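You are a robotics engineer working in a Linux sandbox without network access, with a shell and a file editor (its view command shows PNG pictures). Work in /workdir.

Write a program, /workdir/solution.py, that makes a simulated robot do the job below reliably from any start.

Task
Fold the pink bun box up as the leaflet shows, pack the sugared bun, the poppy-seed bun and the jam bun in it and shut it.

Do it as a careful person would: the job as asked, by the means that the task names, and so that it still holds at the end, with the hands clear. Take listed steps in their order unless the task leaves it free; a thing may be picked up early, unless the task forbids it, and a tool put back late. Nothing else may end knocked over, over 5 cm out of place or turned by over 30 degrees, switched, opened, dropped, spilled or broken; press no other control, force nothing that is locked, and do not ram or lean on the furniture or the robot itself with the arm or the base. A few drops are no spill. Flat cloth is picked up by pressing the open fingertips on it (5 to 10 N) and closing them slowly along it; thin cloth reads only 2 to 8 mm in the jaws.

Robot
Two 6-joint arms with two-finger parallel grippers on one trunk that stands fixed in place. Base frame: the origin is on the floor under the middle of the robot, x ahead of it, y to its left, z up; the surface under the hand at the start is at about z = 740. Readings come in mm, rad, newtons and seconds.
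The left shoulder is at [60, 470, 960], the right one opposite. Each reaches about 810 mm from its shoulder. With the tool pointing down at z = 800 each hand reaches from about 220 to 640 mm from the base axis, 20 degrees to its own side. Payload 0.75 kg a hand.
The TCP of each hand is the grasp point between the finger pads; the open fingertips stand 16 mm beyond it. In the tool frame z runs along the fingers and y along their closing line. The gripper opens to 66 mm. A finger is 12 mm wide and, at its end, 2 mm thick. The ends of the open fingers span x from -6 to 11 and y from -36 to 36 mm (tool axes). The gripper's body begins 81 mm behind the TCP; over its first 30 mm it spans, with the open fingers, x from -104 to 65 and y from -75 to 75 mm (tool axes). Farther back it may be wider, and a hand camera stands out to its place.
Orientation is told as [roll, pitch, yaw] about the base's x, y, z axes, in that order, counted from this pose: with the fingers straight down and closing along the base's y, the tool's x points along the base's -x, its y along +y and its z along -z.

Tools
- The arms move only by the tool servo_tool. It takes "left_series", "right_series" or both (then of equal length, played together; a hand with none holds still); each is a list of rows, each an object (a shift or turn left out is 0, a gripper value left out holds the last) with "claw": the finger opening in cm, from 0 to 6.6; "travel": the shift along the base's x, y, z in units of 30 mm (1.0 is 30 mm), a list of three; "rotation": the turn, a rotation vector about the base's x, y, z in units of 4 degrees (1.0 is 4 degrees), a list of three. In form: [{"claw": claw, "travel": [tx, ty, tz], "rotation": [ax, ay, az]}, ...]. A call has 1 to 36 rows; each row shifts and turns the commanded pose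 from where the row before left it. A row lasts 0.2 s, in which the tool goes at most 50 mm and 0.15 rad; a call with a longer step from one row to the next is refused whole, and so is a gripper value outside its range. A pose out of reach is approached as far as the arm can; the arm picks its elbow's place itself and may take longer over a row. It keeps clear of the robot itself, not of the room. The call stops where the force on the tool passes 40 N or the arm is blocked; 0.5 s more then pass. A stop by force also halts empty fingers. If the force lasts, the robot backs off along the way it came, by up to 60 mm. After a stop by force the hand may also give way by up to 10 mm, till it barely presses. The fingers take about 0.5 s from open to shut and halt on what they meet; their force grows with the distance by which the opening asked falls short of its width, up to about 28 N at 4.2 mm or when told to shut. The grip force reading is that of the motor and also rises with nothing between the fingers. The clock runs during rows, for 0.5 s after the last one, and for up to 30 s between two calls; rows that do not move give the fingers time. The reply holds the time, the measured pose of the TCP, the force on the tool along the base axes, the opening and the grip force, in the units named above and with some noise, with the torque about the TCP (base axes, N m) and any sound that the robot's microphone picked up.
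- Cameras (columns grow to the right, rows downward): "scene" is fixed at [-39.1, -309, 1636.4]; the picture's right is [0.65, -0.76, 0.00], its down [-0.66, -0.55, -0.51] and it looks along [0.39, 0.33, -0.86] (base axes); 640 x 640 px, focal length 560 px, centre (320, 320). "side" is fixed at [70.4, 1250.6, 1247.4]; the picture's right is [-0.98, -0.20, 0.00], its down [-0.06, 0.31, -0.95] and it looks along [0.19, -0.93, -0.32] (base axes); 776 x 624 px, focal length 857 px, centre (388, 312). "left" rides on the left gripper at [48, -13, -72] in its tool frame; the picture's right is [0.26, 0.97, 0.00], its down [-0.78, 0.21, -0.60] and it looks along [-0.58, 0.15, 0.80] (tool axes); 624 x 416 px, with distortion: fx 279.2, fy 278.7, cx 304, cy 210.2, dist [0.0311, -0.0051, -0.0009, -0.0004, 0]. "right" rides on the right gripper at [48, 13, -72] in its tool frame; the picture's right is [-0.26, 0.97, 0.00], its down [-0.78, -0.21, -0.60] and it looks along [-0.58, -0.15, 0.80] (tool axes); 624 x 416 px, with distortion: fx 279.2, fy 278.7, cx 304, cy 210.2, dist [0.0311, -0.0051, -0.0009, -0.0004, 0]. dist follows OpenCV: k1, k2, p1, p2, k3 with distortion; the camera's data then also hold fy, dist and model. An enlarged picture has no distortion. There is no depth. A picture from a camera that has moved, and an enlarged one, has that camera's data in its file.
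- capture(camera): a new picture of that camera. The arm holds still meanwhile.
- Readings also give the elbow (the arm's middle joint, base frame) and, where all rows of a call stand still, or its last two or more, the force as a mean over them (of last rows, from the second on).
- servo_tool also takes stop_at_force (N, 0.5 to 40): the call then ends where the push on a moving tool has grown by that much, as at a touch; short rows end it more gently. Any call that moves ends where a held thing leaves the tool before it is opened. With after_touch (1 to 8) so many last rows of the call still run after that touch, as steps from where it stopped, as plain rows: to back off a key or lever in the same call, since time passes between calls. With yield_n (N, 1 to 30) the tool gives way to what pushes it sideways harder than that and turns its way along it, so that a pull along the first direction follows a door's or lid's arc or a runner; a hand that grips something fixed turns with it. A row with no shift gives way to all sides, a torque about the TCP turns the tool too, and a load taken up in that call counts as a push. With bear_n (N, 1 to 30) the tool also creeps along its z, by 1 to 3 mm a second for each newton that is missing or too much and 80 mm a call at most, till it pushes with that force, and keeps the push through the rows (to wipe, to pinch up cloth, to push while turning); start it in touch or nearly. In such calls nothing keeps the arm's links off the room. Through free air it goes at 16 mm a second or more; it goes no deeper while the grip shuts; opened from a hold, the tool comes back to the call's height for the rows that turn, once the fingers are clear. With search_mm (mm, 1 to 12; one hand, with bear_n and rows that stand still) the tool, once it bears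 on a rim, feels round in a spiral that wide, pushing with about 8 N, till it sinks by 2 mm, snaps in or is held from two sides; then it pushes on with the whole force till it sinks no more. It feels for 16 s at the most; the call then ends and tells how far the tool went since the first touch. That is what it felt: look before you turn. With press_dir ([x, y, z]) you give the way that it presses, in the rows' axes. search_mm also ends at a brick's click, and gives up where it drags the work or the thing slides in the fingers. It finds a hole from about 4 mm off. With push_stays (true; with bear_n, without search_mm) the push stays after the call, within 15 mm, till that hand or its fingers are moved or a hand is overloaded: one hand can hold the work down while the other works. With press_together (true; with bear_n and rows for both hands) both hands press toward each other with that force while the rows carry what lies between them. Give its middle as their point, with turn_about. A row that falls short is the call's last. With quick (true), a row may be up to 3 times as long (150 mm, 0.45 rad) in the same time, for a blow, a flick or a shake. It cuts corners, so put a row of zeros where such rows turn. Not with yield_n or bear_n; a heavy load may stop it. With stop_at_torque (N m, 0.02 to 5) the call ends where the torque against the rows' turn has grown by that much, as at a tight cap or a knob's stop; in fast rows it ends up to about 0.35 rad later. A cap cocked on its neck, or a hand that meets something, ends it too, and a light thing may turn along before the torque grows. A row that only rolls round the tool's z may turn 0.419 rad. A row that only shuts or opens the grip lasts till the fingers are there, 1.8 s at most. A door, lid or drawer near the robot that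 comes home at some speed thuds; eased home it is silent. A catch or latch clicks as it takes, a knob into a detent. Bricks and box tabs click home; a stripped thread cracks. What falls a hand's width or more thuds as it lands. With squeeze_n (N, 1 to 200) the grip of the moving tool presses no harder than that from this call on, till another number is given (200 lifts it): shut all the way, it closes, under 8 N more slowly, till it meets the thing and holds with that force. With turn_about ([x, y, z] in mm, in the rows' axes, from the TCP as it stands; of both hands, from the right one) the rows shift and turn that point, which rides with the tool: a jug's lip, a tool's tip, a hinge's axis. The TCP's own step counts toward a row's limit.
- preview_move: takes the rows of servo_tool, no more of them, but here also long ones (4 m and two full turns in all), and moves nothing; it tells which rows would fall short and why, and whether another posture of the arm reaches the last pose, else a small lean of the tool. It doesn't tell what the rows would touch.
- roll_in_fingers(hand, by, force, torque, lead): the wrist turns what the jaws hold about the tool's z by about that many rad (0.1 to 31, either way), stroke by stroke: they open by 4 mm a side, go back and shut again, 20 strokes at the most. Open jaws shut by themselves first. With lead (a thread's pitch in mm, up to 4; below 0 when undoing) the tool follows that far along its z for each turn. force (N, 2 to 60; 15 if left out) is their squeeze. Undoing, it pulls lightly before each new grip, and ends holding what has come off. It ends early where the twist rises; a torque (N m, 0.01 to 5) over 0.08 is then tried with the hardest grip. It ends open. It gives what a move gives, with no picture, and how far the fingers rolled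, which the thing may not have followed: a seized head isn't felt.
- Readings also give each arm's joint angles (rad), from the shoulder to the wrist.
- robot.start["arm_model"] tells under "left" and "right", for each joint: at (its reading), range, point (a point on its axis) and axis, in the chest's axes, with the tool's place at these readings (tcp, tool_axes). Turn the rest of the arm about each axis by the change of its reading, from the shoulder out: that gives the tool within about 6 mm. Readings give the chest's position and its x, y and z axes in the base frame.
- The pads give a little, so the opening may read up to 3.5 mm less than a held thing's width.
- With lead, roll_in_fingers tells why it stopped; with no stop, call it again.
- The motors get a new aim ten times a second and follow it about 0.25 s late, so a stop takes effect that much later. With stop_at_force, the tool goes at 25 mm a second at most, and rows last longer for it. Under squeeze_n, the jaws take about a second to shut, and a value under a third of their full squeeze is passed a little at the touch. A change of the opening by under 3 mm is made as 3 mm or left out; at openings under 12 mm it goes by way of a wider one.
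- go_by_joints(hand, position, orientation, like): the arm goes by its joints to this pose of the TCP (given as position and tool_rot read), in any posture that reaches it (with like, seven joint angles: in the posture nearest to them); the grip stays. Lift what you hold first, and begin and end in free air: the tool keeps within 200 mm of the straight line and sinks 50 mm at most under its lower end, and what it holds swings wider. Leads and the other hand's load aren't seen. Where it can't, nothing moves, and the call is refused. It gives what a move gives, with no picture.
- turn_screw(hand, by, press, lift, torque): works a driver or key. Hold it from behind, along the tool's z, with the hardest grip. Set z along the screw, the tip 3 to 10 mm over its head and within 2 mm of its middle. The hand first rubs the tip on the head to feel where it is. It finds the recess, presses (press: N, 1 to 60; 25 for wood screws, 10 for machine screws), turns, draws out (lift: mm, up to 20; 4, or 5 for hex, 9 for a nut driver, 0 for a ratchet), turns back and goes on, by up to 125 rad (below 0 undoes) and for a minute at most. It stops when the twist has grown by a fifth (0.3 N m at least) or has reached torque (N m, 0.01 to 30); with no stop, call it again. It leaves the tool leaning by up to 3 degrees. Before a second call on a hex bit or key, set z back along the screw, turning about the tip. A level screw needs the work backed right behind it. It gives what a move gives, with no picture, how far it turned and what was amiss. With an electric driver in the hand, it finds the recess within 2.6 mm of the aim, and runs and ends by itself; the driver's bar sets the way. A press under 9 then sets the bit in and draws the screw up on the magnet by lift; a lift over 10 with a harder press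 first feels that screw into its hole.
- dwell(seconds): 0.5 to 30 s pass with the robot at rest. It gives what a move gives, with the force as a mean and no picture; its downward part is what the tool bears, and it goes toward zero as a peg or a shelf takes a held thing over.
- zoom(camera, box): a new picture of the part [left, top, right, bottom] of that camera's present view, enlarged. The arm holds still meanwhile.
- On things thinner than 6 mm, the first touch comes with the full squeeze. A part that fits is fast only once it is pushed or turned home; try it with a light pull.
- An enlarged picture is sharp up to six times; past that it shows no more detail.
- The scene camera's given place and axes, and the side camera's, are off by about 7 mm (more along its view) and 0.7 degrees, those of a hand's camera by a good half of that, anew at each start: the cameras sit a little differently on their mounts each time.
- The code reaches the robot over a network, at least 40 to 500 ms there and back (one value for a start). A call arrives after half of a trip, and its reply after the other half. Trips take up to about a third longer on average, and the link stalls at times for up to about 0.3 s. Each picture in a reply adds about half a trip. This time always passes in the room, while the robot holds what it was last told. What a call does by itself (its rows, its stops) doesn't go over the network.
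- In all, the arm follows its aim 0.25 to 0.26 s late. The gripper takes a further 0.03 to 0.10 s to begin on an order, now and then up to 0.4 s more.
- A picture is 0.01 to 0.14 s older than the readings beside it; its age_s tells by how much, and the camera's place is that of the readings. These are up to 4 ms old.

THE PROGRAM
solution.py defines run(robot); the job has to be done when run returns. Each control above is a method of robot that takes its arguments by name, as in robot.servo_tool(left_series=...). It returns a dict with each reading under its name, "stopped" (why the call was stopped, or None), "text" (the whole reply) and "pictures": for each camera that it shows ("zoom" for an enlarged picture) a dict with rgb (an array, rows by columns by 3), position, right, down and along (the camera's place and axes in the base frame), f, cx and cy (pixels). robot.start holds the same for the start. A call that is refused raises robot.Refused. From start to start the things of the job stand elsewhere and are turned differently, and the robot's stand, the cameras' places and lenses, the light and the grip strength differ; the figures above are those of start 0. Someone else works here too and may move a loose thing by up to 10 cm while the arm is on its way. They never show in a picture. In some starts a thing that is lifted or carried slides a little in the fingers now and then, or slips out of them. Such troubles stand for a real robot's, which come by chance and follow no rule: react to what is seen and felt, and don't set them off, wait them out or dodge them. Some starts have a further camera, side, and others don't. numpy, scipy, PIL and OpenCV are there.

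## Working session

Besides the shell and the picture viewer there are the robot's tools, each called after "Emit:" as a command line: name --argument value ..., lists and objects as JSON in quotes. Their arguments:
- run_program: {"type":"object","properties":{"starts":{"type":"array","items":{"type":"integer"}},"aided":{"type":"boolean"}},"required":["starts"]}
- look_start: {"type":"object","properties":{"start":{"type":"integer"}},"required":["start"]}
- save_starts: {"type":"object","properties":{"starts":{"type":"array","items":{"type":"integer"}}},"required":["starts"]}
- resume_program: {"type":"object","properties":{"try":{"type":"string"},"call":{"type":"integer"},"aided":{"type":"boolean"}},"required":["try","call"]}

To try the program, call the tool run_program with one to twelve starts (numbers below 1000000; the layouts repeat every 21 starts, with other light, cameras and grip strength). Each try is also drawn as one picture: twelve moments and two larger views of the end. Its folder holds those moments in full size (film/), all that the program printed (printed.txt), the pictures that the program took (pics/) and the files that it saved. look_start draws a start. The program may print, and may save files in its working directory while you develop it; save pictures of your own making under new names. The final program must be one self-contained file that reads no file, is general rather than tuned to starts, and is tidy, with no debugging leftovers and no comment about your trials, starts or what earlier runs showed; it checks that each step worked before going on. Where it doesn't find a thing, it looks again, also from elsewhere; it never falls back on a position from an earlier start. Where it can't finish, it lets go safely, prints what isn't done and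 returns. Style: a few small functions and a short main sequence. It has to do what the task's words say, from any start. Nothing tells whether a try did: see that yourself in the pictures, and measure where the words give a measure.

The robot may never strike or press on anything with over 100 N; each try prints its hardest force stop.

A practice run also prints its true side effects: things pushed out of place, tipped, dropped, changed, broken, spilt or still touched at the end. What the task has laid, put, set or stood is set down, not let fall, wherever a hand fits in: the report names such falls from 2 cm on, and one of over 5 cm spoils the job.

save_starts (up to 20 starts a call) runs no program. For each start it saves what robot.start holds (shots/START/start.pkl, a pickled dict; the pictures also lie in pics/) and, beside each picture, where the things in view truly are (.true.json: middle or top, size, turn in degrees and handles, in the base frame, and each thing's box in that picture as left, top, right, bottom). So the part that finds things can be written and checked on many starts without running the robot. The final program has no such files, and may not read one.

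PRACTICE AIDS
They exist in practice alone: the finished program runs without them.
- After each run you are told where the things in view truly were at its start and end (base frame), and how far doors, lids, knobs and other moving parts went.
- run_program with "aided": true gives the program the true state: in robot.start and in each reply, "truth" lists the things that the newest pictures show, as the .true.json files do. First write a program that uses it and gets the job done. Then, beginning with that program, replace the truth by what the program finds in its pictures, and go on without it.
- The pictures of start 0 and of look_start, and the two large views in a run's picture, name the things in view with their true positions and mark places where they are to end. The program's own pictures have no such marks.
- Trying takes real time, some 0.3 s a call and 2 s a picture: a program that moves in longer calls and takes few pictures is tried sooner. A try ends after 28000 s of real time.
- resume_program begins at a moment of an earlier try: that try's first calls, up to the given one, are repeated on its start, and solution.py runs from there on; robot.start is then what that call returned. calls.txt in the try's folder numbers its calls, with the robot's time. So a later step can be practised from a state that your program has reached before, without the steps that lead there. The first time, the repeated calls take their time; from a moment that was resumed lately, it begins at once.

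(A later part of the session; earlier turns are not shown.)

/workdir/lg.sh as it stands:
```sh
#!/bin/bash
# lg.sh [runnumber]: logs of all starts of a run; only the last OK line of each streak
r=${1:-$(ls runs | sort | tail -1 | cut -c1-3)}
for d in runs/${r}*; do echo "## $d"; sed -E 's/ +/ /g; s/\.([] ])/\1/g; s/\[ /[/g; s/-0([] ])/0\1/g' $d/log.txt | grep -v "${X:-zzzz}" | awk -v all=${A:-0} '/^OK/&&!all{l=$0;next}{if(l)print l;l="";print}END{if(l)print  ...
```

Emit:
run_program --starts '[183,184,185,186,187,188,189,190,191,192,201,203]' --aided true

```text
start 183: the program ran to its end; ended at 1570 s after 850 calls; force stops 0; side effects: none; picture: runs/102_start183/film.png
truly, at the start (base frame, mm): pink bun box middle [352.0, 149.0, 741.0], turned -66.0 degrees; sugared bun middle [440.0, -178.0, 762.0], turned -62.0 degrees; pink bun box inside top [356.0, 150.0, 742.0], turned -66.0 degrees; poppy-seed bun middle [365.0, -217.0, 762.0], turned 8.0 degrees; jam bun middle [289.0, -256.0, 762.0], turned 78.0 degrees; pink bun box front wall middle [275.0, 115.0, 741.0], turned to 0.0 degrees (shut 90.0, open 0.0); pink bun box back wall middle [430.0, 182.0, 741.0], turned to -0.0 degrees (shut 90.0, open 0.0); pink bun box right outer wall middle [407.0, 23.0, 741.0], turned to -0.0 degrees (shut 90.0, open 0.0); pink bun box right front ear middle [327.0, -1.0, 741.0], turned to -0.0 degrees (shut 90.0, open 0.0); bun platter middle [365.0, -217.0, 745.0], turned 118.0 degrees; pink bun box right wall top middle [420.0, -7.0, 741.0], turned to 0.0 degrees (shut 90.0, open 0.0); pink bun box right back ear middle [479.0, 65.0, 741.0], turned to 0.0 degrees (shut 90.0, open 0.0); pink bun box left front ear middle [226.0, 232.0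, 741.0], turned to -0.0 degrees (shut 90.0, open 0.0); pink bun box left outer wall middle [298.0, 274.0, 741.0], turned to -0.0 degrees (shut 90.0, open 0.0); pink bun box left back ear middle [378.0, 298.0, 741.0], turned to 0.0 degrees (shut 90.0, open 0.0); pink bun box right inner wall middle [434.0, -38.0, 741.0], turned to 0.0 degrees (shut 90.0, open 0.0)
truly, at the end (base frame, mm): pink bun box middle [353.0, 55.0, 741.0], turned -95.0 degrees; sugared bun middle [383.0, 109.0, 754.0], turned -85.0 degrees; pink bun box inside top [357.0, 54.0, 742.0], turned -95.0 degrees; poppy-seed bun middle [369.0, -6.0, 754.0], turned -5.0 degrees; jam bun middle [358.0, 54.0, 754.0], turned 126.0 degrees
truly, parts that move: pink bun box front wall turns from 90 (shut) to 0 (open) degrees: 0 at the start, 0 to 151.2 on the way, 89.3 at the end; pink bun box back wall turns from 90 (shut) to 0 (open) degrees: -0 at the start, -0.1 to 91.2 on the way, 91.1 at the end; pink bun box right outer wall turns from 90 (shut) to 0 (open) degrees: -0 at the start, -0.2 to 90.4 on the way, 89.6 at the end; pink bun box right front ear turns from 90 (shut) to 0 (open) degrees: -0 at the start, -31.2 to 168.8 on the way, 89.5 at the end; pink bun box right wall top turns from 90 (shut) to 0 (open) degrees: 0 at the start, 0 to 91.1 on the way, 88.7 at the end; pink bun box right back ear turns from 90 (shut) to 0 (open) degrees: 0 at the start, 0 to 169.8 on the way, 89.5 at the end; pink bun box left front ear turns from 90 (shut) to 0 (open) degrees: -0 at the start, -31.2 to 171.8 on the way, 89.5 at the end; pink bun box left outer wall turns from 90 (shut) to 0 (open) degrees: -0 at the start, -0.3 to 90.5 on the way, 89.6 at the end

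start 184: the program ran to its end; ended at 1751 s after 837 calls; force stops 0; side effects: none; picture: runs/102_start184/film.png
truly, at the start (base frame, mm): pink bun box middle [273.0, 157.0, 741.0], turned -74.0 degrees; sugared bun middle [449.0, -291.0, 762.0], turned 157.0 degrees; pink bun box inside top [277.0, 158.0, 742.0], turned -74.0 degrees; poppy-seed bun middle [483.0, -213.0, 762.0], turned -133.0 degrees; jam bun middle [517.0, -135.0, 762.0], turned -63.0 degrees; pink bun box back wall middle [355.0, 179.0, 741.0], turned to -0.0 degrees (shut 90.0, open 0.0); pink bun box lid middle [435.0, 202.0, 741.0], turned to -0.0 degrees (shut 90.0, open 0.0); pink bun box right back ear middle [387.0, 57.0, 741.0], turned to 0.0 degrees (shut 90.0, open 0.0); pink bun box right lid wing middle [468.0, 86.0, 741.0], turned to 0.0 degrees (shut 90.0, open 0.0); pink bun box tuck flap middle [512.0, 223.0, 741.0], turned to -0.0 degrees (shut 90.0, open 0.0); pink bun box right inner wall middle [328.0, -39.0, 741.0], turned to 0.0 degrees (shut 90.0, open 0.0); pink bun box right outer wall middle [310.0, 25.0, 741.0], turned to -0.0 degrees (shut 90.0, open 0.0); pink bun box left back ear middle [319.0, 301.0, 741.0], turned to 0.0 degrees (shut 90.0, open 0.0); pink bun box left lid wing middle [403.0, 318.0, 741.0], turned to 0.0 degrees (shut 90.0, open 0.0); pink bun box right wall top middle [319.0, -7.0, 741.0], turned to 0.0 degrees (shut 90.0, open 0.0); pink bun box front wall middle [192.0, 134.0, 741.0], turned to 0.0 degrees (shut 90.0, open 0.0)
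truly, at the end (base frame, mm): pink bun box middle [349.0, 54.0, 741.0], turned -95.0 degrees; sugared bun middle [380.0, 110.0, 754.0], turned 147.0 degrees; pink bun box inside top [353.0, 54.0, 742.0], turned -95.0 degrees; poppy-seed bun middle [364.0, -7.0, 754.0], turned -141.0 degrees; jam bun middle [360.0, 52.0, 754.0], turned -83.0 degrees; checked towel middle [319.0, 572.0, 760.0], its own corners [[289.0, 641.0, 741.0], [413.0, 591.0, 741.0], [435.0, 497.0, 741.0], [216.0, 552.0, 742.0]], 22% lying open
truly, parts that move: pink bun box back wall turns from 90 (shut) to 0 (open) degrees: -0 at the start, -0.1 to 91.2 on the way, 91.2 at the end; pink bun box lid turns from 90 (shut) to 0 (open) degrees: -0 at the start, -5 to 91.1 on the way, 91.1 at the end; pink bun box right back ear turns from 90 (shut) to 0 (open) degrees: 0 at the start, 0 to 164 on the way, 89.5 at the end; pink bun box right lid wing turns from 90 (shut) to 0 (open) degrees: 0 at the start, 0 to 172 on the way, 103.2 at the end; pink bun box tuck flap turns from 90 (shut) to 0 (open) degrees: -0 at the start, -0 to 116.4 on the way, 88.5 at the end; pink bun box right inner wall turns from 90 (shut) to 0 (open) degrees: 0 at the start, -0.3 to 155.9 on the way, 89.7 at the end; pink bun box right outer wall turns from 90 (shut) to 0 (open) degrees: -0 at the start, -0.2 to 90.2 on the way, 89.6 at the end; pink bun box left back ear turns from 90 (shut) to 0 (open) degrees: 0 at the start, 0 to 168 on the way, 89.5 at the end

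start 185: the program ran to its end; ended at 1768 s after 922 calls; force stops 0; side effects: none; picture: runs/102_start185/film.png
truly, at the start (base frame, mm): pink bun box middle [292.0, 184.0, 741.0], turned -72.0 degrees; sugared bun middle [419.0, -98.0, 762.0], turned 16.0 degrees; pink bun box inside top [296.0, 185.0, 742.0], turned -72.0 degrees; poppy-seed bun middle [442.0, -180.0, 762.0], turned 86.0 degrees; jam bun middle [465.0, -262.0, 762.0], turned 156.0 degrees; pink bun box right inner wall middle [356.0, -9.0, 741.0], turned to 0.0 degrees (shut 90.0, open 0.0); bun platter middle [442.0, -180.0, 745.0], turned -164.0 degrees; pink bun box right wall top middle [345.0, 22.0, 741.0], turned to 0.0 degrees (shut 90.0, open 0.0); pink bun box right outer wall middle [335.0, 54.0, 741.0], turned to -0.0 degrees (shut 90.0, open 0.0); pink bun box right front ear middle [253.0, 37.0, 741.0], turned to -0.0 degrees (shut 90.0, open 0.0); pink bun box back wall middle [372.0, 210.0, 741.0], turned to -0.0 degrees (shut 90.0, open 0.0); pink bun box right back ear middle [410.0, 89.0, 741.0], turned to 0.0 degrees (shut 90.0, open 0.0); pink bun box front wall middle [212.0, 157.0, 741.0], turned to 0.0 degrees (shut 90.0, open 0.0); pink bun box lid middle [451.0, 237.0, 741.0], turned to -0.0 degrees (shut 90.0, open 0.0); pink bun box right lid wing middle [490.0, 122.0, 741.0], turned to 0.0 degrees (shut 90.0, open 0.0); pink bun box left outer wall middle [249.0, 314.0, 741.0], turned to -0.0 degrees (shut 90.0, open 0.0)
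truly, at the end (base frame, mm): pink bun box middle [337.0, 80.0, 741.0], turned -89.0 degrees; sugared bun middle [363.0, 113.0, 754.0], turned 41.0 degrees; pink bun box inside top [341.0, 80.0, 742.0], turned -89.0 degrees; poppy-seed bun middle [365.0, 9.0, 754.0], turned 88.0 degrees; jam bun middle [347.0, 57.0, 754.0], turned 146.0 degrees; checked towel middle [319.0, 622.0, 760.0], its own corners [[289.0, 691.0, 741.0], [413.0, 641.0, 741.0], [435.0, 547.0, 741.0], [216.0, 602.0, 742.0]], 22% lying open
truly, parts that move: pink bun box right inner wall turns from 90 (shut) to 0 (open) degrees: 0 at the start, -0.7 to 155.9 on the way, 92.7 at the end; pink bun box right wall top turns from 90 (shut) to 0 (open) degrees: 0 at the start, -0.1 to 89.2 on the way, 86.6 at the end; pink bun box right outer wall turns from 90 (shut) to 0 (open) degrees: -0 at the start, -0.1 to 90.4 on the way, 89.6 at the end; pink bun box right front ear turns from 90 (shut) to 0 (open) degrees: -0 at the start, -53.3 to 170.8 on the way, 89.5 at the end; pink bun box back wall turns from 90 (shut) to 0 (open) degrees: -0 at the start, -0.2 to 91.2 on the way, 91.2 at the end; pink bun box right back ear turns from 90 (shut) to 0 (open) degrees: 0 at the start, 0 to 167.5 on the way, 89.5 at the end; pink bun box front wall turns from 90 (shut) to 0 (open) degrees: 0 at the start, 0 to 151.4 on the way, 89.2 at the end; pink bun box lid turns from 90 (shut) to 0 (open) degrees: -0 at the start, -4.9 to 91 on the way, 91 at the end

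start 186: the program ran to its end; ended at 1928 s after 912 calls; force stops 0; side effects: bb plate was pushed out of place; picture: runs/102_start186/film.png
truly, at the start (base frame, mm): pink bun box middle [386.0, 114.0, 741.0], turned -123.0 degrees; sugared bun middle [573.0, -300.0, 762.0], turned -127.0 degrees; pink bun box inside top [390.0, 112.0, 742.0], turned -123.0 degrees; poppy-seed bun middle [505.0, -249.0, 762.0], turned -57.0 degrees; jam bun middle [436.0, -199.0, 762.0], turned 13.0 degrees; pink bun box right outer wall middle [313.0, -1.0, 741.0], turned to -0.0 degrees (shut 90.0, open 0.0); pink bun box right front ear middle [248.0, 52.0, 741.0], turned to -0.0 degrees (shut 90.0, open 0.0); pink bun box right wall top middle [295.0, -29.0, 741.0], turned to 0.0 degrees (shut 90.0, open 0.0); pink bun box right back ear middle [388.0, -37.0, 741.0], turned to 0.0 degrees (shut 90.0, open 0.0); pink bun box front wall middle [315.0, 160.0, 741.0], turned to 0.0 degrees (shut 90.0, open 0.0); pink bun box back wall middle [458.0, 69.0, 741.0], turned to -0.0 degrees (shut 90.0, open 0.0); pink bun box right inner wall middle [277.0, -57.0, 741.0], turned to 0.0 degrees (shut 90.0, open 0.0); pink bun box right lid wing middle [464.0, -78.0, 741.0], turned to 0.0 degrees (shut 90.0, open 0.0); pink bun box lid middle [528.0, 24.0, 741.0], turned to -0.0 degrees (shut 90.0, open 0.0); pink bun box left outer wall middle [460.0, 230.0, 741.0], turned to -0.0 degrees (shut 90.0, open 0.0); pink bun box left front ear middle [385.0, 266.0, 741.0], turned to -0.0 degrees (shut 90.0, open 0.0)
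truly, at the end (base frame, mm): pink bun box middle [412.0, -236.0, 741.0], turned -84.0 degrees; sugared bun middle [438.0, -258.0, 754.0], turned -153.0 degrees; pink bun box inside top [416.0, -236.0, 742.0], turned -84.0 degrees; poppy-seed bun middle [442.0, -308.0, 754.0], turned -47.0 degrees; jam bun middle [392.0, -295.0, 754.0], turned 66.0 degrees
truly, parts that move: pink bun box right outer wall turns from 90 (shut) to 0 (open) degrees: -0 at the start, -0.1 to 90.4 on the way, 89.6 at the end; pink bun box right front ear turns from 90 (shut) to 0 (open) degrees: -0 at the start, -27.7 to 172 on the way, 89.5 at the end; pink bun box right wall top turns from 90 (shut) to 0 (open) degrees: 0 at the start, -0.1 to 96.1 on the way, 93.5 at the end; pink bun box right back ear turns from 90 (shut) to 0 (open) degrees: 0 at the start, 0 to 167.3 on the way, 89.5 at the end; pink bun box front wall turns from 90 (shut) to 0 (open) degrees: 0 at the start, 0 to 150.4 on the way, 90.4 at the end; pink bun box back wall turns from 90 (shut) to 0 (open) degrees: -0 at the start, -0.1 to 91.3 on the way, 89.3 at the end; pink bun box right inner wall turns from 90 (shut) to 0 (open) degrees: 0 at the start, -0.4 to 155.8 on the way, 86.4 at the end; pink bun box right lid wing turns from 90 (shut) to 0 (open) degrees: 0 at the start, 0 to 172.1 on the way, 103.4 at the end

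start 187: the program ran to its end; ended at 1834 s after 864 calls; force stops 0; side effects: none; picture: runs/102_start187/film.png
truly, at the start (base frame, mm): pink bun box middle [432.0, 194.0, 741.0], turned -78.0 degrees; sugared bun middle [607.0, -232.0, 762.0], turned 172.0 degrees; pink bun box inside top [436.0, 195.0, 742.0], turned -78.0 degrees; poppy-seed bun middle [619.0, -148.0, 762.0], turned -118.0 degrees; jam bun middle [631.0, -64.0, 762.0], turned -48.0 degrees; pink bun box front wall middle [349.0, 176.0, 741.0], turned to 0.0 degrees (shut 90.0, open 0.0); pink bun box left front ear middle [324.0, 301.0, 741.0], turned to -0.0 degrees (shut 90.0, open 0.0); pink bun box left outer wall middle [403.0, 328.0, 741.0], turned to -0.0 degrees (shut 90.0, open 0.0); pink bun box left wall top middle [396.0, 360.0, 741.0], turned to 0.0 degrees (shut 90.0, open 0.0); pink bun box back wall middle [514.0, 212.0, 741.0], turned to -0.0 degrees (shut 90.0, open 0.0); pink bun box right front ear middle [377.0, 52.0, 741.0], turned to -0.0 degrees (shut 90.0, open 0.0); pink bun box left back ear middle [486.0, 335.0, 741.0], turned to 0.0 degrees (shut 90.0, open 0.0); pink bun box left inner wall middle [389.0, 392.0, 741.0], turned to 0.0 degrees (shut 90.0, open 0.0); kefir jar lid middle [520.0, -638.0, 747.0], turned 90.0 degrees; pink bun box right outer wall middle [461.0, 60.0, 741.0], turned to -0.0 degrees (shut 90.0, open 0.0); kefir maker middle [550.0, -810.0, 767.0], turned -90.0 degrees
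truly, at the end (base frame, mm): pink bun box middle [366.0, 47.0, 741.0], turned -100.0 degrees; sugared bun middle [397.0, 105.0, 754.0], turned 159.0 degrees; pink bun box inside top [370.0, 46.0, 742.0], turned -100.0 degrees; poppy-seed bun middle [371.0, -10.0, 754.0], turned -136.0 degrees; jam bun middle [364.0, 52.0, 754.0], turned -77.0 degrees
truly, parts that move: pink bun box front wall turns from 90 (shut) to 0 (open) degrees: 0 at the start, 0 to 152.9 on the way, 89.4 at the end; pink bun box left front ear turns from 90 (shut) to 0 (open) degrees: -0 at the start, -39.2 to 171.8 on the way, 89.5 at the end; pink bun box left outer wall turns from 90 (shut) to 0 (open) degrees: -0 at the start, -0.2 to 90.6 on the way, 89.6 at the end; pink bun box left wall top turns from 90 (shut) to 0 (open) degrees: 0 at the start, -0.4 to 87.5 on the way, 85.9 at the end; pink bun box back wall turns from 90 (shut) to 0 (open) degrees: -0 at the start, -0.1 to 91.2 on the way, 91 at the end; pink bun box right front ear turns from 90 (shut) to 0 (open) degrees: -0 at the start, -39.2 to 167.7 on the way, 89.5 at the end; pink bun box left back ear turns from 90 (shut) to 0 (open) degrees: 0 at the start, 0 to 168.7 on the way, 89.6 at the end; pink bun box left inner wall turns from 90 (shut) to 0 (open) degrees: 0 at the start, 0 to 155.7 on the way, 93.1 at the end

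start 188: the program ran to its end; ended at 1796 s after 846 calls; force stops 0; side effects: none; picture: runs/102_start188/film.png
truly, at the start (base frame, mm): pink bun box middle [344.0, 169.0, 741.0], turned -115.0 degrees; sugared bun middle [554.0, -178.0, 762.0], turned -34.0 degrees; pink bun box inside top [348.0, 167.0, 742.0], turned -115.0 degrees; poppy-seed bun middle [507.0, -249.0, 762.0], turned 36.0 degrees; jam bun middle [460.0, -320.0, 762.0], turned 106.0 degrees; pink bun box right outer wall middle [287.0, 44.0, 741.0], turned to -0.0 degrees (shut 90.0, open 0.0); pink bun box back wall middle [421.0, 133.0, 741.0], turned to -0.0 degrees (shut 90.0, open 0.0); pink bun box front wall middle [268.0, 204.0, 741.0], turned to 0.0 degrees (shut 90.0, open 0.0); pink bun box right back ear middle [366.0, 19.0, 741.0], turned to 0.0 degrees (shut 90.0, open 0.0); pink bun box right front ear middle [216.0, 88.0, 741.0], turned to -0.0 degrees (shut 90.0, open 0.0); pink bun box right wall top middle [273.0, 14.0, 741.0], turned to 0.0 degrees (shut 90.0, open 0.0); pink bun box right inner wall middle [259.0, -16.0, 741.0], turned to 0.0 degrees (shut 90.0, open 0.0); pink bun box lid middle [497.0, 98.0, 741.0], turned to -0.0 degrees (shut 90.0, open 0.0); pink bun box right lid wing middle [447.0, -12.0, 741.0], turned to 0.0 degrees (shut 90.0, open 0.0); pink bun box left outer wall middle [402.0, 293.0, 741.0], turned to -0.0 degrees (shut 90.0, open 0.0); pink bun box left back ear middle [473.0, 249.0, 741.0], turned to 0.0 degrees (shut 90.0, open 0.0)
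truly, at the end (base frame, mm): pink bun box middle [346.0, 51.0, 741.0], turned -93.0 degrees; sugared bun middle [375.0, 104.0, 754.0], turned -52.0 degrees; pink bun box inside top [350.0, 51.0, 742.0], turned -93.0 degrees; poppy-seed bun middle [363.0, -12.0, 754.0], turned 14.0 degrees; jam bun middle [357.0, 41.0, 754.0], turned 97.0 degrees; checked towel middle [319.0, 572.0, 760.0], its own corners [[289.0, 641.0, 741.0], [413.0, 591.0, 741.0], [435.0, 497.0, 741.0], [216.0, 552.0, 742.0]], 22% lying open
truly, parts that move: pink bun box right outer wall turns from 90 (shut) to 0 (open) degrees: -0 at the start, -0.2 to 90.4 on the way, 89.6 at the end; pink bun box back wall turns from 90 (shut) to 0 (open) degrees: -0 at the start, -0.2 to 91.2 on the way, 91 at the end; pink bun box front wall turns from 90 (shut) to 0 (open) degrees: 0 at the start, 0 to 151.1 on the way, 89.4 at the end; pink bun box right back ear turns from 90 (shut) to 0 (open) degrees: 0 at the start, 0 to 168.7 on the way, 89.5 at the end; pink bun box right front ear turns from 90 (shut) to 0 (open) degrees: -0 at the start, -30.6 to 172 on the way, 89.5 at the end; pink bun box right wall top turns from 90 (shut) to 0 (open) degrees: 0 at the start, -0.1 to 95.6 on the way, 89.2 at the end; pink bun box right inner wall turns from 90 (shut) to 0 (open) degrees: 0 at the start, -0.6 to 155.9 on the way, 90.1 at the end; pink bun box lid turns from 90 (shut) to 0 (open) degrees: -0 at the start, -4.8 to 91.3 on the way, 91.3 at the end

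start 189: the program ran to its end; ended at 1754 s after 837 calls; force stops 0; side effects: none; picture: runs/102_start189/film.png
truly, at the start (base frame, mm): pink bun box middle [282.0, 163.0, 741.0], turned -104.0 degrees; sugared bun middle [297.0, -202.0, 762.0], turned 97.0 degrees; pink bun box inside top [286.0, 162.0, 742.0], turned -104.0 degrees; poppy-seed bun middle [381.0, -192.0, 762.0], turned 167.0 degrees; jam bun middle [465.0, -182.0, 762.0], turned -123.0 degrees; bun platter middle [381.0, -192.0, 745.0], turned -83.0 degrees; pink bun box back wall middle [364.0, 142.0, 741.0], turned to -0.0 degrees (shut 90.0, open 0.0); pink bun box right back ear middle [332.0, 19.0, 741.0], turned to 0.0 degrees (shut 90.0, open 0.0); pink bun box right outer wall middle [249.0, 30.0, 741.0], turned to -0.0 degrees (shut 90.0, open 0.0); pink bun box lid middle [445.0, 122.0, 741.0], turned to -0.0 degrees (shut 90.0, open 0.0); pink bun box front wall middle [200.0, 183.0, 741.0], turned to 0.0 degrees (shut 90.0, open 0.0); pink bun box left back ear middle [393.0, 266.0, 741.0], turned to 0.0 degrees (shut 90.0, open 0.0); pink bun box right lid wing middle [417.0, 5.0, 741.0], turned to 0.0 degrees (shut 90.0, open 0.0); pink bun box right wall top middle [241.0, -3.0, 741.0], turned to 0.0 degrees (shut 90.0, open 0.0); pink bun box left outer wall middle [315.0, 296.0, 741.0], turned to -0.0 degrees (shut 90.0, open 0.0); pink bun box right front ear middle [171.0, 59.0, 741.0], turned to -0.0 degrees (shut 90.0, open 0.0)
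truly, at the end (base frame, mm): pink bun box middle [349.0, 58.0, 741.0], turned -89.0 degrees; sugared bun middle [374.0, 107.0, 754.0], turned 154.0 degrees; pink bun box inside top [353.0, 58.0, 742.0], turned -89.0 degrees; poppy-seed bun middle [374.0, -5.0, 754.0], turned 162.0 degrees; jam bun middle [357.0, 53.0, 754.0], turned -130.0 degrees; checked towel middle [319.0, 622.0, 760.0], its own corners [[288.0, 691.0, 741.0], [412.0, 642.0, 741.0], [434.0, 547.0, 741.0], [216.0, 602.0, 742.0]], 22% lying open
truly, parts that move: pink bun box back wall turns from 90 (shut) to 0 (open) degrees: -0 at the start, -0.2 to 91.2 on the way, 91.1 at the end; pink bun box right back ear turns from 90 (shut) to 0 (open) degrees: 0 at the start, 0 to 167 on the way, 89.5 at the end; pink bun box right outer wall turns from 90 (shut) to 0 (open) degrees: -0 at the start, -0.2 to 90.5 on the way, 89.6 at the end; pink bun box lid turns from 90 (shut) to 0 (open) degrees: -0 at the start, -5 to 91.1 on the way, 91.1 at the end; pink bun box front wall turns from 90 (shut) to 0 (open) degrees: 0 at the start, 0 to 149.7 on the way, 89.3 at the end; pink bun box left back ear turns from 90 (shut) to 0 (open) degrees: 0 at the start, 0 to 167 on the way, 89.5 at the end; pink bun box right lid wing turns from 90 (shut) to 0 (open) degrees: 0 at the start, 0 to 172 on the way, 99.2 at the end; pink bun box right wall top turns from 90 (shut) to 0 (open) degrees: 0 at the start, -0.6 to 93.2 on the way, 91.7 at the end

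start 190: the program ran to its end; ended at 1543 s after 838 calls; force stops 0; side effects: none; picture: runs/102_start190/film.png
truly, at the start (base frame, mm): pink bun box middle [366.0, 112.0, 741.0], turned -69.0 degrees; sugared bun middle [385.0, -185.0, 762.0], turned 82.0 degrees; pink bun box inside top [370.0, 114.0, 742.0], turned -69.0 degrees; poppy-seed bun middle [469.0, -197.0, 762.0], turned 152.0 degrees; jam bun middle [553.0, -209.0, 762.0], turned -138.0 degrees; bun platter middle [469.0, -197.0, 745.0], turned -98.0 degrees; pink bun box front wall middle [287.0, 82.0, 741.0], turned to 0.0 degrees (shut 90.0, open 0.0); pink bun box right inner wall middle [439.0, -77.0, 741.0], turned to 0.0 degrees (shut 90.0, open 0.0); pink bun box right wall top middle [427.0, -47.0, 741.0], turned to 0.0 degrees (shut 90.0, open 0.0); pink bun box right front ear middle [334.0, -36.0, 741.0], turned to -0.0 degrees (shut 90.0, open 0.0); pink bun box left front ear middle [243.0, 201.0, 741.0], turned to -0.0 degrees (shut 90.0, open 0.0); pink bun box right outer wall middle [415.0, -16.0, 741.0], turned to -0.0 degrees (shut 90.0, open 0.0); pink bun box left outer wall middle [317.0, 240.0, 741.0], turned to -0.0 degrees (shut 90.0, open 0.0); pink bun box back wall middle [445.0, 143.0, 741.0], turned to -0.0 degrees (shut 90.0, open 0.0); pink bun box left wall top middle [305.0, 271.0, 741.0], turned to 0.0 degrees (shut 90.0, open 0.0); pink bun box right back ear middle [489.0, 23.0, 741.0], turned to 0.0 degrees (shut 90.0, open 0.0)
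truly, at the end (base frame, mm): pink bun box middle [358.0, 52.0, 741.0], turned -94.0 degrees; sugared bun middle [387.0, 106.0, 754.0], turned 71.0 degrees; pink bun box inside top [362.0, 51.0, 742.0], turned -94.0 degrees; poppy-seed bun middle [369.0, -8.0, 754.0], turned 142.0 degrees; jam bun middle [362.0, 51.0, 754.0], turned -153.0 degrees
truly, parts that move: pink bun box front wall turns from 90 (shut) to 0 (open) degrees: 0 at the start, 0 to 149.9 on the way, 89.4 at the end; pink bun box right inner wall turns from 90 (shut) to 0 (open) degrees: 0 at the start, -0.5 to 155.9 on the way, 88.9 at the end; pink bun box right wall top turns from 90 (shut) to 0 (open) degrees: 0 at the start, -2.8 to 92.6 on the way, 90.5 at the end; pink bun box right front ear turns from 90 (shut) to 0 (open) degrees: -0 at the start, -27.7 to 169.2 on the way, 89.5 at the end; pink bun box left front ear turns from 90 (shut) to 0 (open) degrees: -0 at the start, -27.7 to 171.7 on the way, 89.5 at the end; pink bun box right outer wall turns from 90 (shut) to 0 (open) degrees: -0 at the start, -0.3 to 90.5 on the way, 89.6 at the end; pink bun box left outer wall turns from 90 (shut) to 0 (open) degrees: -0 at the start, -0.2 to 90.5 on the way, 89.6 at the end; pink bun box back wall turns from 90 (shut) to 0 (open) degrees: -0 at the start, -0.2 to 91.2 on the way, 91 at the end

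start 191: the program ran to its end; ended at 1634 s after 912 calls; force stops 0; side effects: none; picture: runs/102_start191/film.png
truly, at the start (base frame, mm): pink bun box middle [312.0, 71.0, 741.0], turned -63.0 degrees; sugared bun middle [445.0, -251.0, 762.0], turned 23.0 degrees; pink bun box inside top [316.0, 72.0, 742.0], turned -63.0 degrees; poppy-seed bun middle [478.0, -330.0, 762.0], turned 93.0 degrees; jam bun middle [511.0, -408.0, 762.0], turned 163.0 degrees; pink bun box front wall middle [237.0, 33.0, 741.0], turned to 0.0 degrees (shut 90.0, open 0.0); pink bun box right front ear middle [295.0, -80.0, 741.0], turned to -0.0 degrees (shut 90.0, open 0.0); pink bun box right outer wall middle [374.0, -52.0, 741.0], turned to -0.0 degrees (shut 90.0, open 0.0); pink bun box right wall top middle [389.0, -82.0, 741.0], turned to 0.0 degrees (shut 90.0, open 0.0); pink bun box back wall middle [388.0, 109.0, 741.0], turned to -0.0 degrees (shut 90.0, open 0.0); pink bun box right back ear middle [443.0, -6.0, 741.0], turned to 0.0 degrees (shut 90.0, open 0.0); pink bun box right inner wall middle [404.0, -111.0, 741.0], turned to 0.0 degrees (shut 90.0, open 0.0); pink bun box left front ear middle [181.0, 147.0, 741.0], turned to -0.0 degrees (shut 90.0, open 0.0); pink bun box left outer wall middle [251.0, 193.0, 741.0], turned to -0.0 degrees (shut 90.0, open 0.0); bun platter middle [478.0, -330.0, 745.0], turned -157.0 degrees; pink bun box left back ear middle [329.0, 221.0, 741.0], turned to 0.0 degrees (shut 90.0, open 0.0)
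truly, at the end (base frame, mm): pink bun box middle [357.0, 62.0, 741.0], turned -94.0 degrees; sugared bun middle [388.0, 117.0, 754.0], turned 19.0 degrees; pink bun box inside top [361.0, 62.0, 742.0], turned -94.0 degrees; poppy-seed bun middle [371.0, 4.0, 754.0], turned 98.0 degrees; jam bun middle [360.0, 63.0, 754.0], turned 171.0 degrees
truly, parts that move: pink bun box front wall turns from 90 (shut) to 0 (open) degrees: 0 at the start, 0 to 149.8 on the way, 89.3 at the end; pink bun box right front ear turns from 90 (shut) to 0 (open) degrees: -0 at the start, -27.7 to 169.9 on the way, 89.5 at the end; pink bun box right outer wall turns from 90 (shut) to 0 (open) degrees: -0 at the start, -0.2 to 90.5 on the way, 89.6 at the end; pink bun box right wall top turns from 90 (shut) to 0 (open) degrees: 0 at the start, 0 to 93.4 on the way, 91.8 at the end; pink bun box back wall turns from 90 (shut) to 0 (open) degrees: -0 at the start, -0.2 to 91.2 on the way, 91.1 at the end; pink bun box right back ear turns from 90 (shut) to 0 (open) degrees: 0 at the start, 0 to 166 on the way, 89.5 at the end; pink bun box right inner wall turns from 90 (shut) to 0 (open) degrees: 0 at the start, -0.6 to 155.6 on the way, 87.5 at the end; pink bun box left front ear turns from 90 (shut) to 0 (open) degrees: -0 at the start, -27.7 to 170.1 on the way, 89.5 at the end

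start 192: the program ran to its end; ended at 1726 s after 969 calls; force stops 0; side effects: none; picture: runs/102_start192/film.png
truly, at the start (base frame, mm): pink bun box middle [382.0, 265.0, 741.0], turned -87.0 degrees; sugared bun middle [379.0, -98.0, 762.0], turned 72.0 degrees; pink bun box inside top [386.0, 265.0, 742.0], turned -87.0 degrees; poppy-seed bun middle [460.0, -124.0, 762.0], turned 142.0 degrees; jam bun middle [541.0, -149.0, 762.0], turned -148.0 degrees; pink bun box back wall middle [466.0, 269.0, 741.0], turned to -0.0 degrees (shut 90.0, open 0.0); pink bun box left back ear middle [459.0, 396.0, 741.0], turned to 0.0 degrees (shut 90.0, open 0.0); pink bun box lid middle [550.0, 273.0, 741.0], turned to -0.0 degrees (shut 90.0, open 0.0); pink bun box left outer wall middle [375.0, 402.0, 741.0], turned to -0.0 degrees (shut 90.0, open 0.0); pink bun box front wall middle [298.0, 261.0, 741.0], turned to 0.0 degrees (shut 90.0, open 0.0); pink bun box right back ear middle [471.0, 142.0, 741.0], turned to 0.0 degrees (shut 90.0, open 0.0); pink bun box left lid wing middle [545.0, 394.0, 741.0], turned to 0.0 degrees (shut 90.0, open 0.0); pink bun box left wall top middle [374.0, 435.0, 741.0], turned to 0.0 degrees (shut 90.0, open 0.0); pink bun box right outer wall middle [388.0, 128.0, 741.0], turned to -0.0 degrees (shut 90.0, open 0.0); pink bun box left front ear middle [293.0, 388.0, 741.0], turned to -0.0 degrees (shut 90.0, open 0.0); pink bun box right lid wing middle [556.0, 152.0, 741.0], turned to 0.0 degrees (shut 90.0, open 0.0)
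truly, at the end (base frame, mm): pink bun box middle [348.0, 78.0, 741.0], turned -95.0 degrees; sugared bun middle [379.0, 127.0, 754.0], turned 59.0 degrees; pink bun box inside top [352.0, 78.0, 742.0], turned -95.0 degrees; poppy-seed bun middle [362.0, 17.0, 754.0], turned 134.0 degrees; jam bun middle [355.0, 75.0, 754.0], turned -159.0 degrees
truly, parts that move: pink bun box back wall turns from 90 (shut) to 0 (open) degrees: -0 at the start, -0.1 to 91.2 on the way, 91.2 at the end; pink bun box left back ear turns from 90 (shut) to 0 (open) degrees: 0 at the start, 0 to 165.9 on the way, 89.5 at the end; pink bun box lid turns from 90 (shut) to 0 (open) degrees: -0 at the start, -5 to 91.1 on the way, 91.1 at the end; pink bun box left outer wall turns from 90 (shut) to 0 (open) degrees: -0 at the start, -1.5 to 90.5 on the way, 89.6 at the end; pink bun box front wall turns from 90 (shut) to 0 (open) degrees: 0 at the start, 0 to 149.9 on the way, 89.2 at the end; pink bun box right back ear turns from 90 (shut) to 0 (open) degrees: 0 at the start, 0 to 166.1 on the way, 89.5 at the end; pink bun box left lid wing turns from 90 (shut) to 0 (open) degrees: 0 at the start, 0 to 167.5 on the way, 97.3 at the end; pink bun box left wall top turns from 90 (shut) to 0 (open) degrees: 0 at the start, 0 to 89.8 on the way, 87.1 at the end

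start 201: the program ran to its end; ended at 1818 s after 904 calls; force stops 0; side effects: none; picture: runs/102_start201/film.png
truly, at the start (base frame, mm): pink bun box middle [281.0, 60.0, 741.0], turned -56.0 degrees; sugared bun middle [431.0, -313.0, 762.0], turned 52.0 degrees; pink bun box inside top [284.0, 62.0, 742.0], turned -56.0 degrees; poppy-seed bun middle [498.0, -365.0, 762.0], turned 122.0 degrees; jam bun middle [565.0, -417.0, 762.0], turned -168.0 degrees; pink bun box front wall middle [211.0, 13.0, 741.0], turned to 0.0 degrees (shut 90.0, open 0.0); pink bun box right outer wall middle [358.0, -53.0, 741.0], turned to -0.0 degrees (shut 90.0, open 0.0); pink bun box right front ear middle [283.0, -91.0, 741.0], turned to -0.0 degrees (shut 90.0, open 0.0); pink bun box back wall middle [351.0, 107.0, 741.0], turned to -0.0 degrees (shut 90.0, open 0.0); pink bun box right wall top middle [376.0, -81.0, 741.0], turned to 0.0 degrees (shut 90.0, open 0.0); pink bun box right back ear middle [421.0, 1.0, 741.0], turned to 0.0 degrees (shut 90.0, open 0.0); bun platter middle [498.0, -365.0, 745.0], turned -128.0 degrees; pink bun box right inner wall middle [394.0, -108.0, 741.0], turned to 0.0 degrees (shut 90.0, open 0.0); pink bun box left outer wall middle [204.0, 174.0, 741.0], turned to -0.0 degrees (shut 90.0, open 0.0); pink bun box left front ear middle [141.0, 119.0, 741.0], turned to -0.0 degrees (shut 90.0, open 0.0); pink bun box lid middle [420.0, 154.0, 741.0], turned to -0.0 degrees (shut 90.0, open 0.0)
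truly, at the end (base frame, mm): pink bun box middle [352.0, 38.0, 741.0], turned -92.0 degrees; sugared bun middle [380.0, 95.0, 754.0], turned 45.0 degrees; pink bun box inside top [356.0, 38.0, 742.0], turned -92.0 degrees; poppy-seed bun middle [368.0, -23.0, 754.0], turned 115.0 degrees; jam bun middle [357.0, 39.0, 754.0], turned -162.0 degrees
truly, parts that move: pink bun box front wall turns from 90 (shut) to 0 (open) degrees: 0 at the start, 0 to 150.2 on the way, 89.4 at the end; pink bun box right outer wall turns from 90 (shut) to 0 (open) degrees: -0 at the start, -0.1 to 90.4 on the way, 89.6 at the end; pink bun box right front ear turns from 90 (shut) to 0 (open) degrees: -0 at the start, -27.7 to 169.3 on the way, 89.5 at the end; pink bun box back wall turns from 90 (shut) to 0 (open) degrees: -0 at the start, -0.1 to 91.2 on the way, 91 at the end; pink bun box right wall top turns from 90 (shut) to 0 (open) degrees: 0 at the start, -0.1 to 92.7 on the way, 90.8 at the end; pink bun box right back ear turns from 90 (shut) to 0 (open) degrees: 0 at the start, 0 to 169.3 on the way, 89.5 at the end; pink bun box right inner wall turns from 90 (shut) to 0 (open) degrees: 0 at the start, 0 to 155.9 on the way, 88.6 at the end; pink bun box left outer wall turns from 90 (shut) to 0 (open) degrees: -0 at the start, -0.2 to 90.5 on the way, 89.6 at the end

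start 203: the program ran to its end; ended at 1563 s after 796 calls; force stops 0; side effects: none; picture: runs/102_start203/film.png
truly, at the start (base frame, mm): pink bun box middle [319.0, 96.0, 741.0], turned -82.0 degrees; sugared bun middle [524.0, -184.0, 762.0], turned 21.0 degrees; pink bun box inside top [323.0, 96.0, 742.0], turned -82.0 degrees; poppy-seed bun middle [554.0, -263.0, 762.0], turned 91.0 degrees; jam bun middle [584.0, -342.0, 762.0], turned 161.0 degrees; pink bun box back wall middle [402.0, 108.0, 741.0], turned to -0.0 degrees (shut 90.0, open 0.0); pink bun box front wall middle [235.0, 84.0, 741.0], turned to 0.0 degrees (shut 90.0, open 0.0); pink bun box right outer wall middle [338.0, -40.0, 741.0], turned to -0.0 degrees (shut 90.0, open 0.0); pink bun box right back ear middle [418.0, -18.0, 741.0], turned to 0.0 degrees (shut 90.0, open 0.0); pink bun box right front ear middle [254.0, -41.0, 741.0], turned to -0.0 degrees (shut 90.0, open 0.0); pink bun box right wall top middle [342.0, -73.0, 741.0], turned to 0.0 degrees (shut 90.0, open 0.0); pink bun box lid middle [485.0, 119.0, 741.0], turned to -0.0 degrees (shut 90.0, open 0.0); pink bun box left back ear middle [383.0, 233.0, 741.0], turned to 0.0 degrees (shut 90.0, open 0.0); pink bun box left outer wall middle [299.0, 232.0, 741.0], turned to -0.0 degrees (shut 90.0, open 0.0); pink bun box right lid wing middle [503.0, 0.0, 741.0], turned to 0.0 degrees (shut 90.0, open 0.0); bun platter middle [554.0, -263.0, 745.0], turned -159.0 degrees
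truly, at the end (base frame, mm): pink bun box middle [355.0, 58.0, 741.0], turned -98.0 degrees; sugared bun middle [384.0, 115.0, 754.0], turned 11.0 degrees; pink bun box inside top [359.0, 58.0, 742.0], turned -98.0 degrees; poppy-seed bun middle [367.0, -3.0, 754.0], turned 95.0 degrees; jam bun middle [357.0, 57.0, 754.0], turned 149.0 degrees
truly, parts that move: pink bun box back wall turns from 90 (shut) to 0 (open) degrees: -0 at the start, -0.1 to 91.2 on the way, 91.1 at the end; pink bun box front wall turns from 90 (shut) to 0 (open) degrees: 0 at the start, 0 to 149.4 on the way, 89.3 at the end; pink bun box right outer wall turns from 90 (shut) to 0 (open) degrees: -0 at the start, -0.1 to 90.4 on the way, 89.6 at the end; pink bun box right back ear turns from 90 (shut) to 0 (open) degrees: 0 at the start, 0 to 167 on the way, 89.5 at the end; pink bun box right front ear turns from 90 (shut) to 0 (open) degrees: -0 at the start, -27.7 to 171.8 on the way, 89.5 at the end; pink bun box right wall top turns from 90 (shut) to 0 (open) degrees: 0 at the start, 0 to 90.9 on the way, 89.2 at the end; pink bun box lid turns from 90 (shut) to 0 (open) degrees: -0 at the start, -5.3 to 91.1 on the way, 91.1 at the end; pink bun box left back ear turns from 90 (shut) to 0 (open) degrees: 0 at the start, 0 to 164.5 on the way, 89.5 at the end
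```

```bash
cd /workdir; X='look<\|TEXT.*click\| bun \(sug\|pop\|jam\)\|held thing left' W=175 ./lg.sh 102
```

```text
## runs/102_start183
OK 14 c=850 t=1570 [353 55 741] -5 t0 front?=89 back?=91 lid?=91 tuck?=88 lw?=96 lbe?=90 lfe?=90 lo?=90 lt?=87 li?=92 rw?=103 rbe?=90 rfe?=90 ro?=90 rt?=89 ri?=91 | err[-1 3 0
## runs/102_start184
OK 14 c=837 t=1751 [349 54 741] -5 t0 front?=89 back?=91 lid?=91 tuck?=88 lw?=94 lbe?=90 lfe?=90 lo?=90 lt?=86 li?=92 rw?=103 rbe?=90 rfe?=90 ro?=90 rt?=90 ri?=90 | err[2 3 0]
## runs/102_start185
OK 13 c=818 t=1570 [337 66 741] 0 t0 front?=90 back?=89 lbe?=90 lfe?=90 lo?=90 lt?=86 li?=94 rbe?=90 rfe?=90 ro?=90 rt?=87 ri?=92 | err[0 0 0] 
 TROUBLE 901 REFUSED it found no way there; nothing moved | [337 80 741] 1 t0 front=89 back=91 lid=91 tuck=89 lw?=97 lbe?=90 lfe?=90 lo?=90 lt?=85 li?=94 rw=91 rbe=90 rfe=90 r
 SEARCH<review 922 2s [336 80 1] err[-1 0 0] 
OK 14 c=922 t=1767 [337 80 741] 1 t0 front?=89 back?=91 lid?=91 tuck?=89 lw?=97 lbe?=90 lfe?=90 lo?=90 lt?=85 li?=94 rw?=91 rbe?=90 rfe?=90 ro?=90 rt?=87 ri?=93 | err[0 0 0] 
## runs/102_start186
OK 13 c=769 t=1626 [346 45 741] -2 t0 front?=91 back?=89 lbe?=90 lfe?=90 lo?=90 lt?=86 li?=93 rbe?=90 rfe?=90 ro?=90 rt?=95 ri?=84 | err[-1 5 1] 
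 TROUBLE 838 check<press_lid<shut_lid the lid does not stay folded | [324 -46 741] 20 t0 front=90 back?=91 lid=62 tuck=20 lw=96 lbe?=90 lfe?=90 lo?=90 lt=86 li?=93 rw=164 rbe=
 SEARCH<review 863 3s [216 70 16] err[-196 306 10] 
 TROUBLE 863 review the box is not to be seen | [412 -236 741] 6 t0 front?=90 back?=89 lid?=35 tuck?=18 lw?=95 lbe?=90 lfe?=90 lo?=90 lt?=86 li?=94 rw?=103 rbe?=90 rfe?=90 ro?
 SEARCH<review 880 3s [216 70 15] err[-196 306 9] 
 TROUBLE 880 review the box is not to be seen | [412 -236 741] 6 t0 front?=90 back?=89 lid?=35 tuck?=18 lw?=95 lbe?=90 lfe?=90 lo?=90 lt?=86 li?=94 rw?=103 rbe?=90 rfe?=90 ro?
 SEARCH<review 897 3s [216 66 15] err[-196 302 9] 
 TROUBLE 897 review the box is not to be seen | [412 -236 741] 6 t0 front?=90 back?=89 lid?=35 tuck?=18 lw?=95 lbe?=90 lfe?=90 lo?=90 lt?=86 li?=94 rw?=103 rbe?=90 rfe?=90 ro?
 SEARCH<review 912 3s [216 68 15] err[-196 304 9] 
 TROUBLE 912 review the box is not to be seen | [412 -236 741] 6 t0 front?=90 back?=89 lid?=35 tuck?=18 lw?=95 lbe?=90 lfe?=90 lo?=90 lt?=86 li?=94 rw?=103 rbe?=90 rfe?=90 ro?
FAILED 14 shut the lid
## runs/102_start187
OK 14 c=864 t=1834 [366 47 741] -10 t0 front?=89 back?=91 lid?=91 tuck?=88 lw?=96 lbe?=90 lfe?=90 lo?=90 lt?=86 li?=93 rw?=103 rbe?=90 rfe?=90 ro?=90 rt?=90 ri?=89 | err[-3 3 
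## runs/102_start188
OK 14 c=846 t=1796 [346 51 741] -3 t0 front?=89 back?=91 lid?=91 tuck?=88 lw?=97 lbe?=90 lfe?=90 lo?=90 lt?=86 li?=93 rw?=101 rbe?=90 rfe?=90 ro?=90 rt?=89 ri?=90 | err[2 2 1]
## runs/102_start189
OK 14 c=837 t=1754 [349 58 741] 1 t0 front?=89 back?=91 lid?=91 tuck?=88 lw?=97 lbe?=90 lfe?=90 lo?=90 lt?=93 li?=86 rw?=99 rbe?=90 rfe?=90 ro?=90 rt?=92 ri?=88 | err[7 3 0] 
## runs/102_start190
OK 14 c=838 t=1543 [358 52 741] -4 t0 front?=89 back?=91 lid?=91 tuck?=88 lw?=95 lbe?=90 lfe?=90 lo?=90 lt?=86 li?=93 rw?=103 rbe?=90 rfe?=90 ro?=90 rt?=90 ri?=89 | err[-1 -1 
## runs/102_start191
OK 14 c=912 t=1634 [357 62 741] -4 t0 front?=89 back?=91 lid?=91 tuck?=88 lw?=97 lbe?=90 lfe?=90 lo?=90 lt?=86 li?=93 rw?=103 rbe?=90 rfe?=90 ro?=90 rt?=92 ri?=88 | err[1 2 0]
## runs/102_start192
OK 5 c=399 t=694 [364 206 741] -1 t0 front?=89 lbe?=92 lfe?=-12 rbe?=92 rfe?=87 ri?=16 | err[-4 2 1] 
 MOVED 414 sugared bun [379 -98 762] [380 -94 762]
 MOVED 414 poppy-seed bun [460 -124 762] [461 -121 762]
 MOVED 414 bun platter [460 -124 745] [461 -121 745]
 MOVED 419 sugared bun [381 -93 762] [382 -86 762]
 MOVED 419 poppy-seed bun [461 -121 762] [462 -116 762]
OK 6 c=452 t=791 [368 206 741] 0 t0 front?=89 lbe?=92 lfe?=-12 rbe?=92 rfe?=87 ro?=36 rt?=11 ri?=92 | err[-6 3 0] 
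 MOVED 511 bun platter [461 -121 745] [462 -116 745]
OK 7 c=518 t=917 [374 203 741] -2 t0 front?=88 back?=85 lbe?=89 lfe?=-12 rbe?=89 rfe?=90 ro?=90 rt?=93 ri?=87 | err[-5 2 0] 
 MOVED 533 sugared bun [382 -86 762] [381 -98 762]
 MOVED 533 poppy-seed bun [462 -116 762] [462 -124 762]
 MOVED 533 jam bun [541 -147 762] [543 -150 762]
 MOVED 533 bun platter [462 -116 745] [462 -124 745]
OK 14 c=969 t=1726 [348 78 741] -5 t0 front?=89 back?=91 lid?=91 tuck?=88 lw?=97 lbe?=90 lfe?=90 lo?=90 lt?=87 li?=92 rw?=103 rbe?=90 rfe?=90 ro?=90 rt?=91 ri?=89 | err[-5 2 0
## runs/102_start201
OK 14 c=904 t=1818 [352 38 741] -2 t0 front?=89 back?=91 lid?=91 tuck?=88 lw?=95 lbe?=90 lfe?=90 lo?=90 lt?=86 li?=93 rw?=103 rbe?=90 rfe?=90 ro?=90 rt?=91 ri?=89 | err[4 4 0]
## runs/102_start203
OK 14 c=796 t=1563 [355 58 741] -8 t0 front?=89 back?=91 lid?=91 tuck?=88 lw?=98 lbe?=90 lfe?=90 lo?=90 lt?=86 li?=93 rw?=103 rbe?=90 rfe?=90 ro?=90 rt?=89 ri?=90 | err[3 0 0]
```

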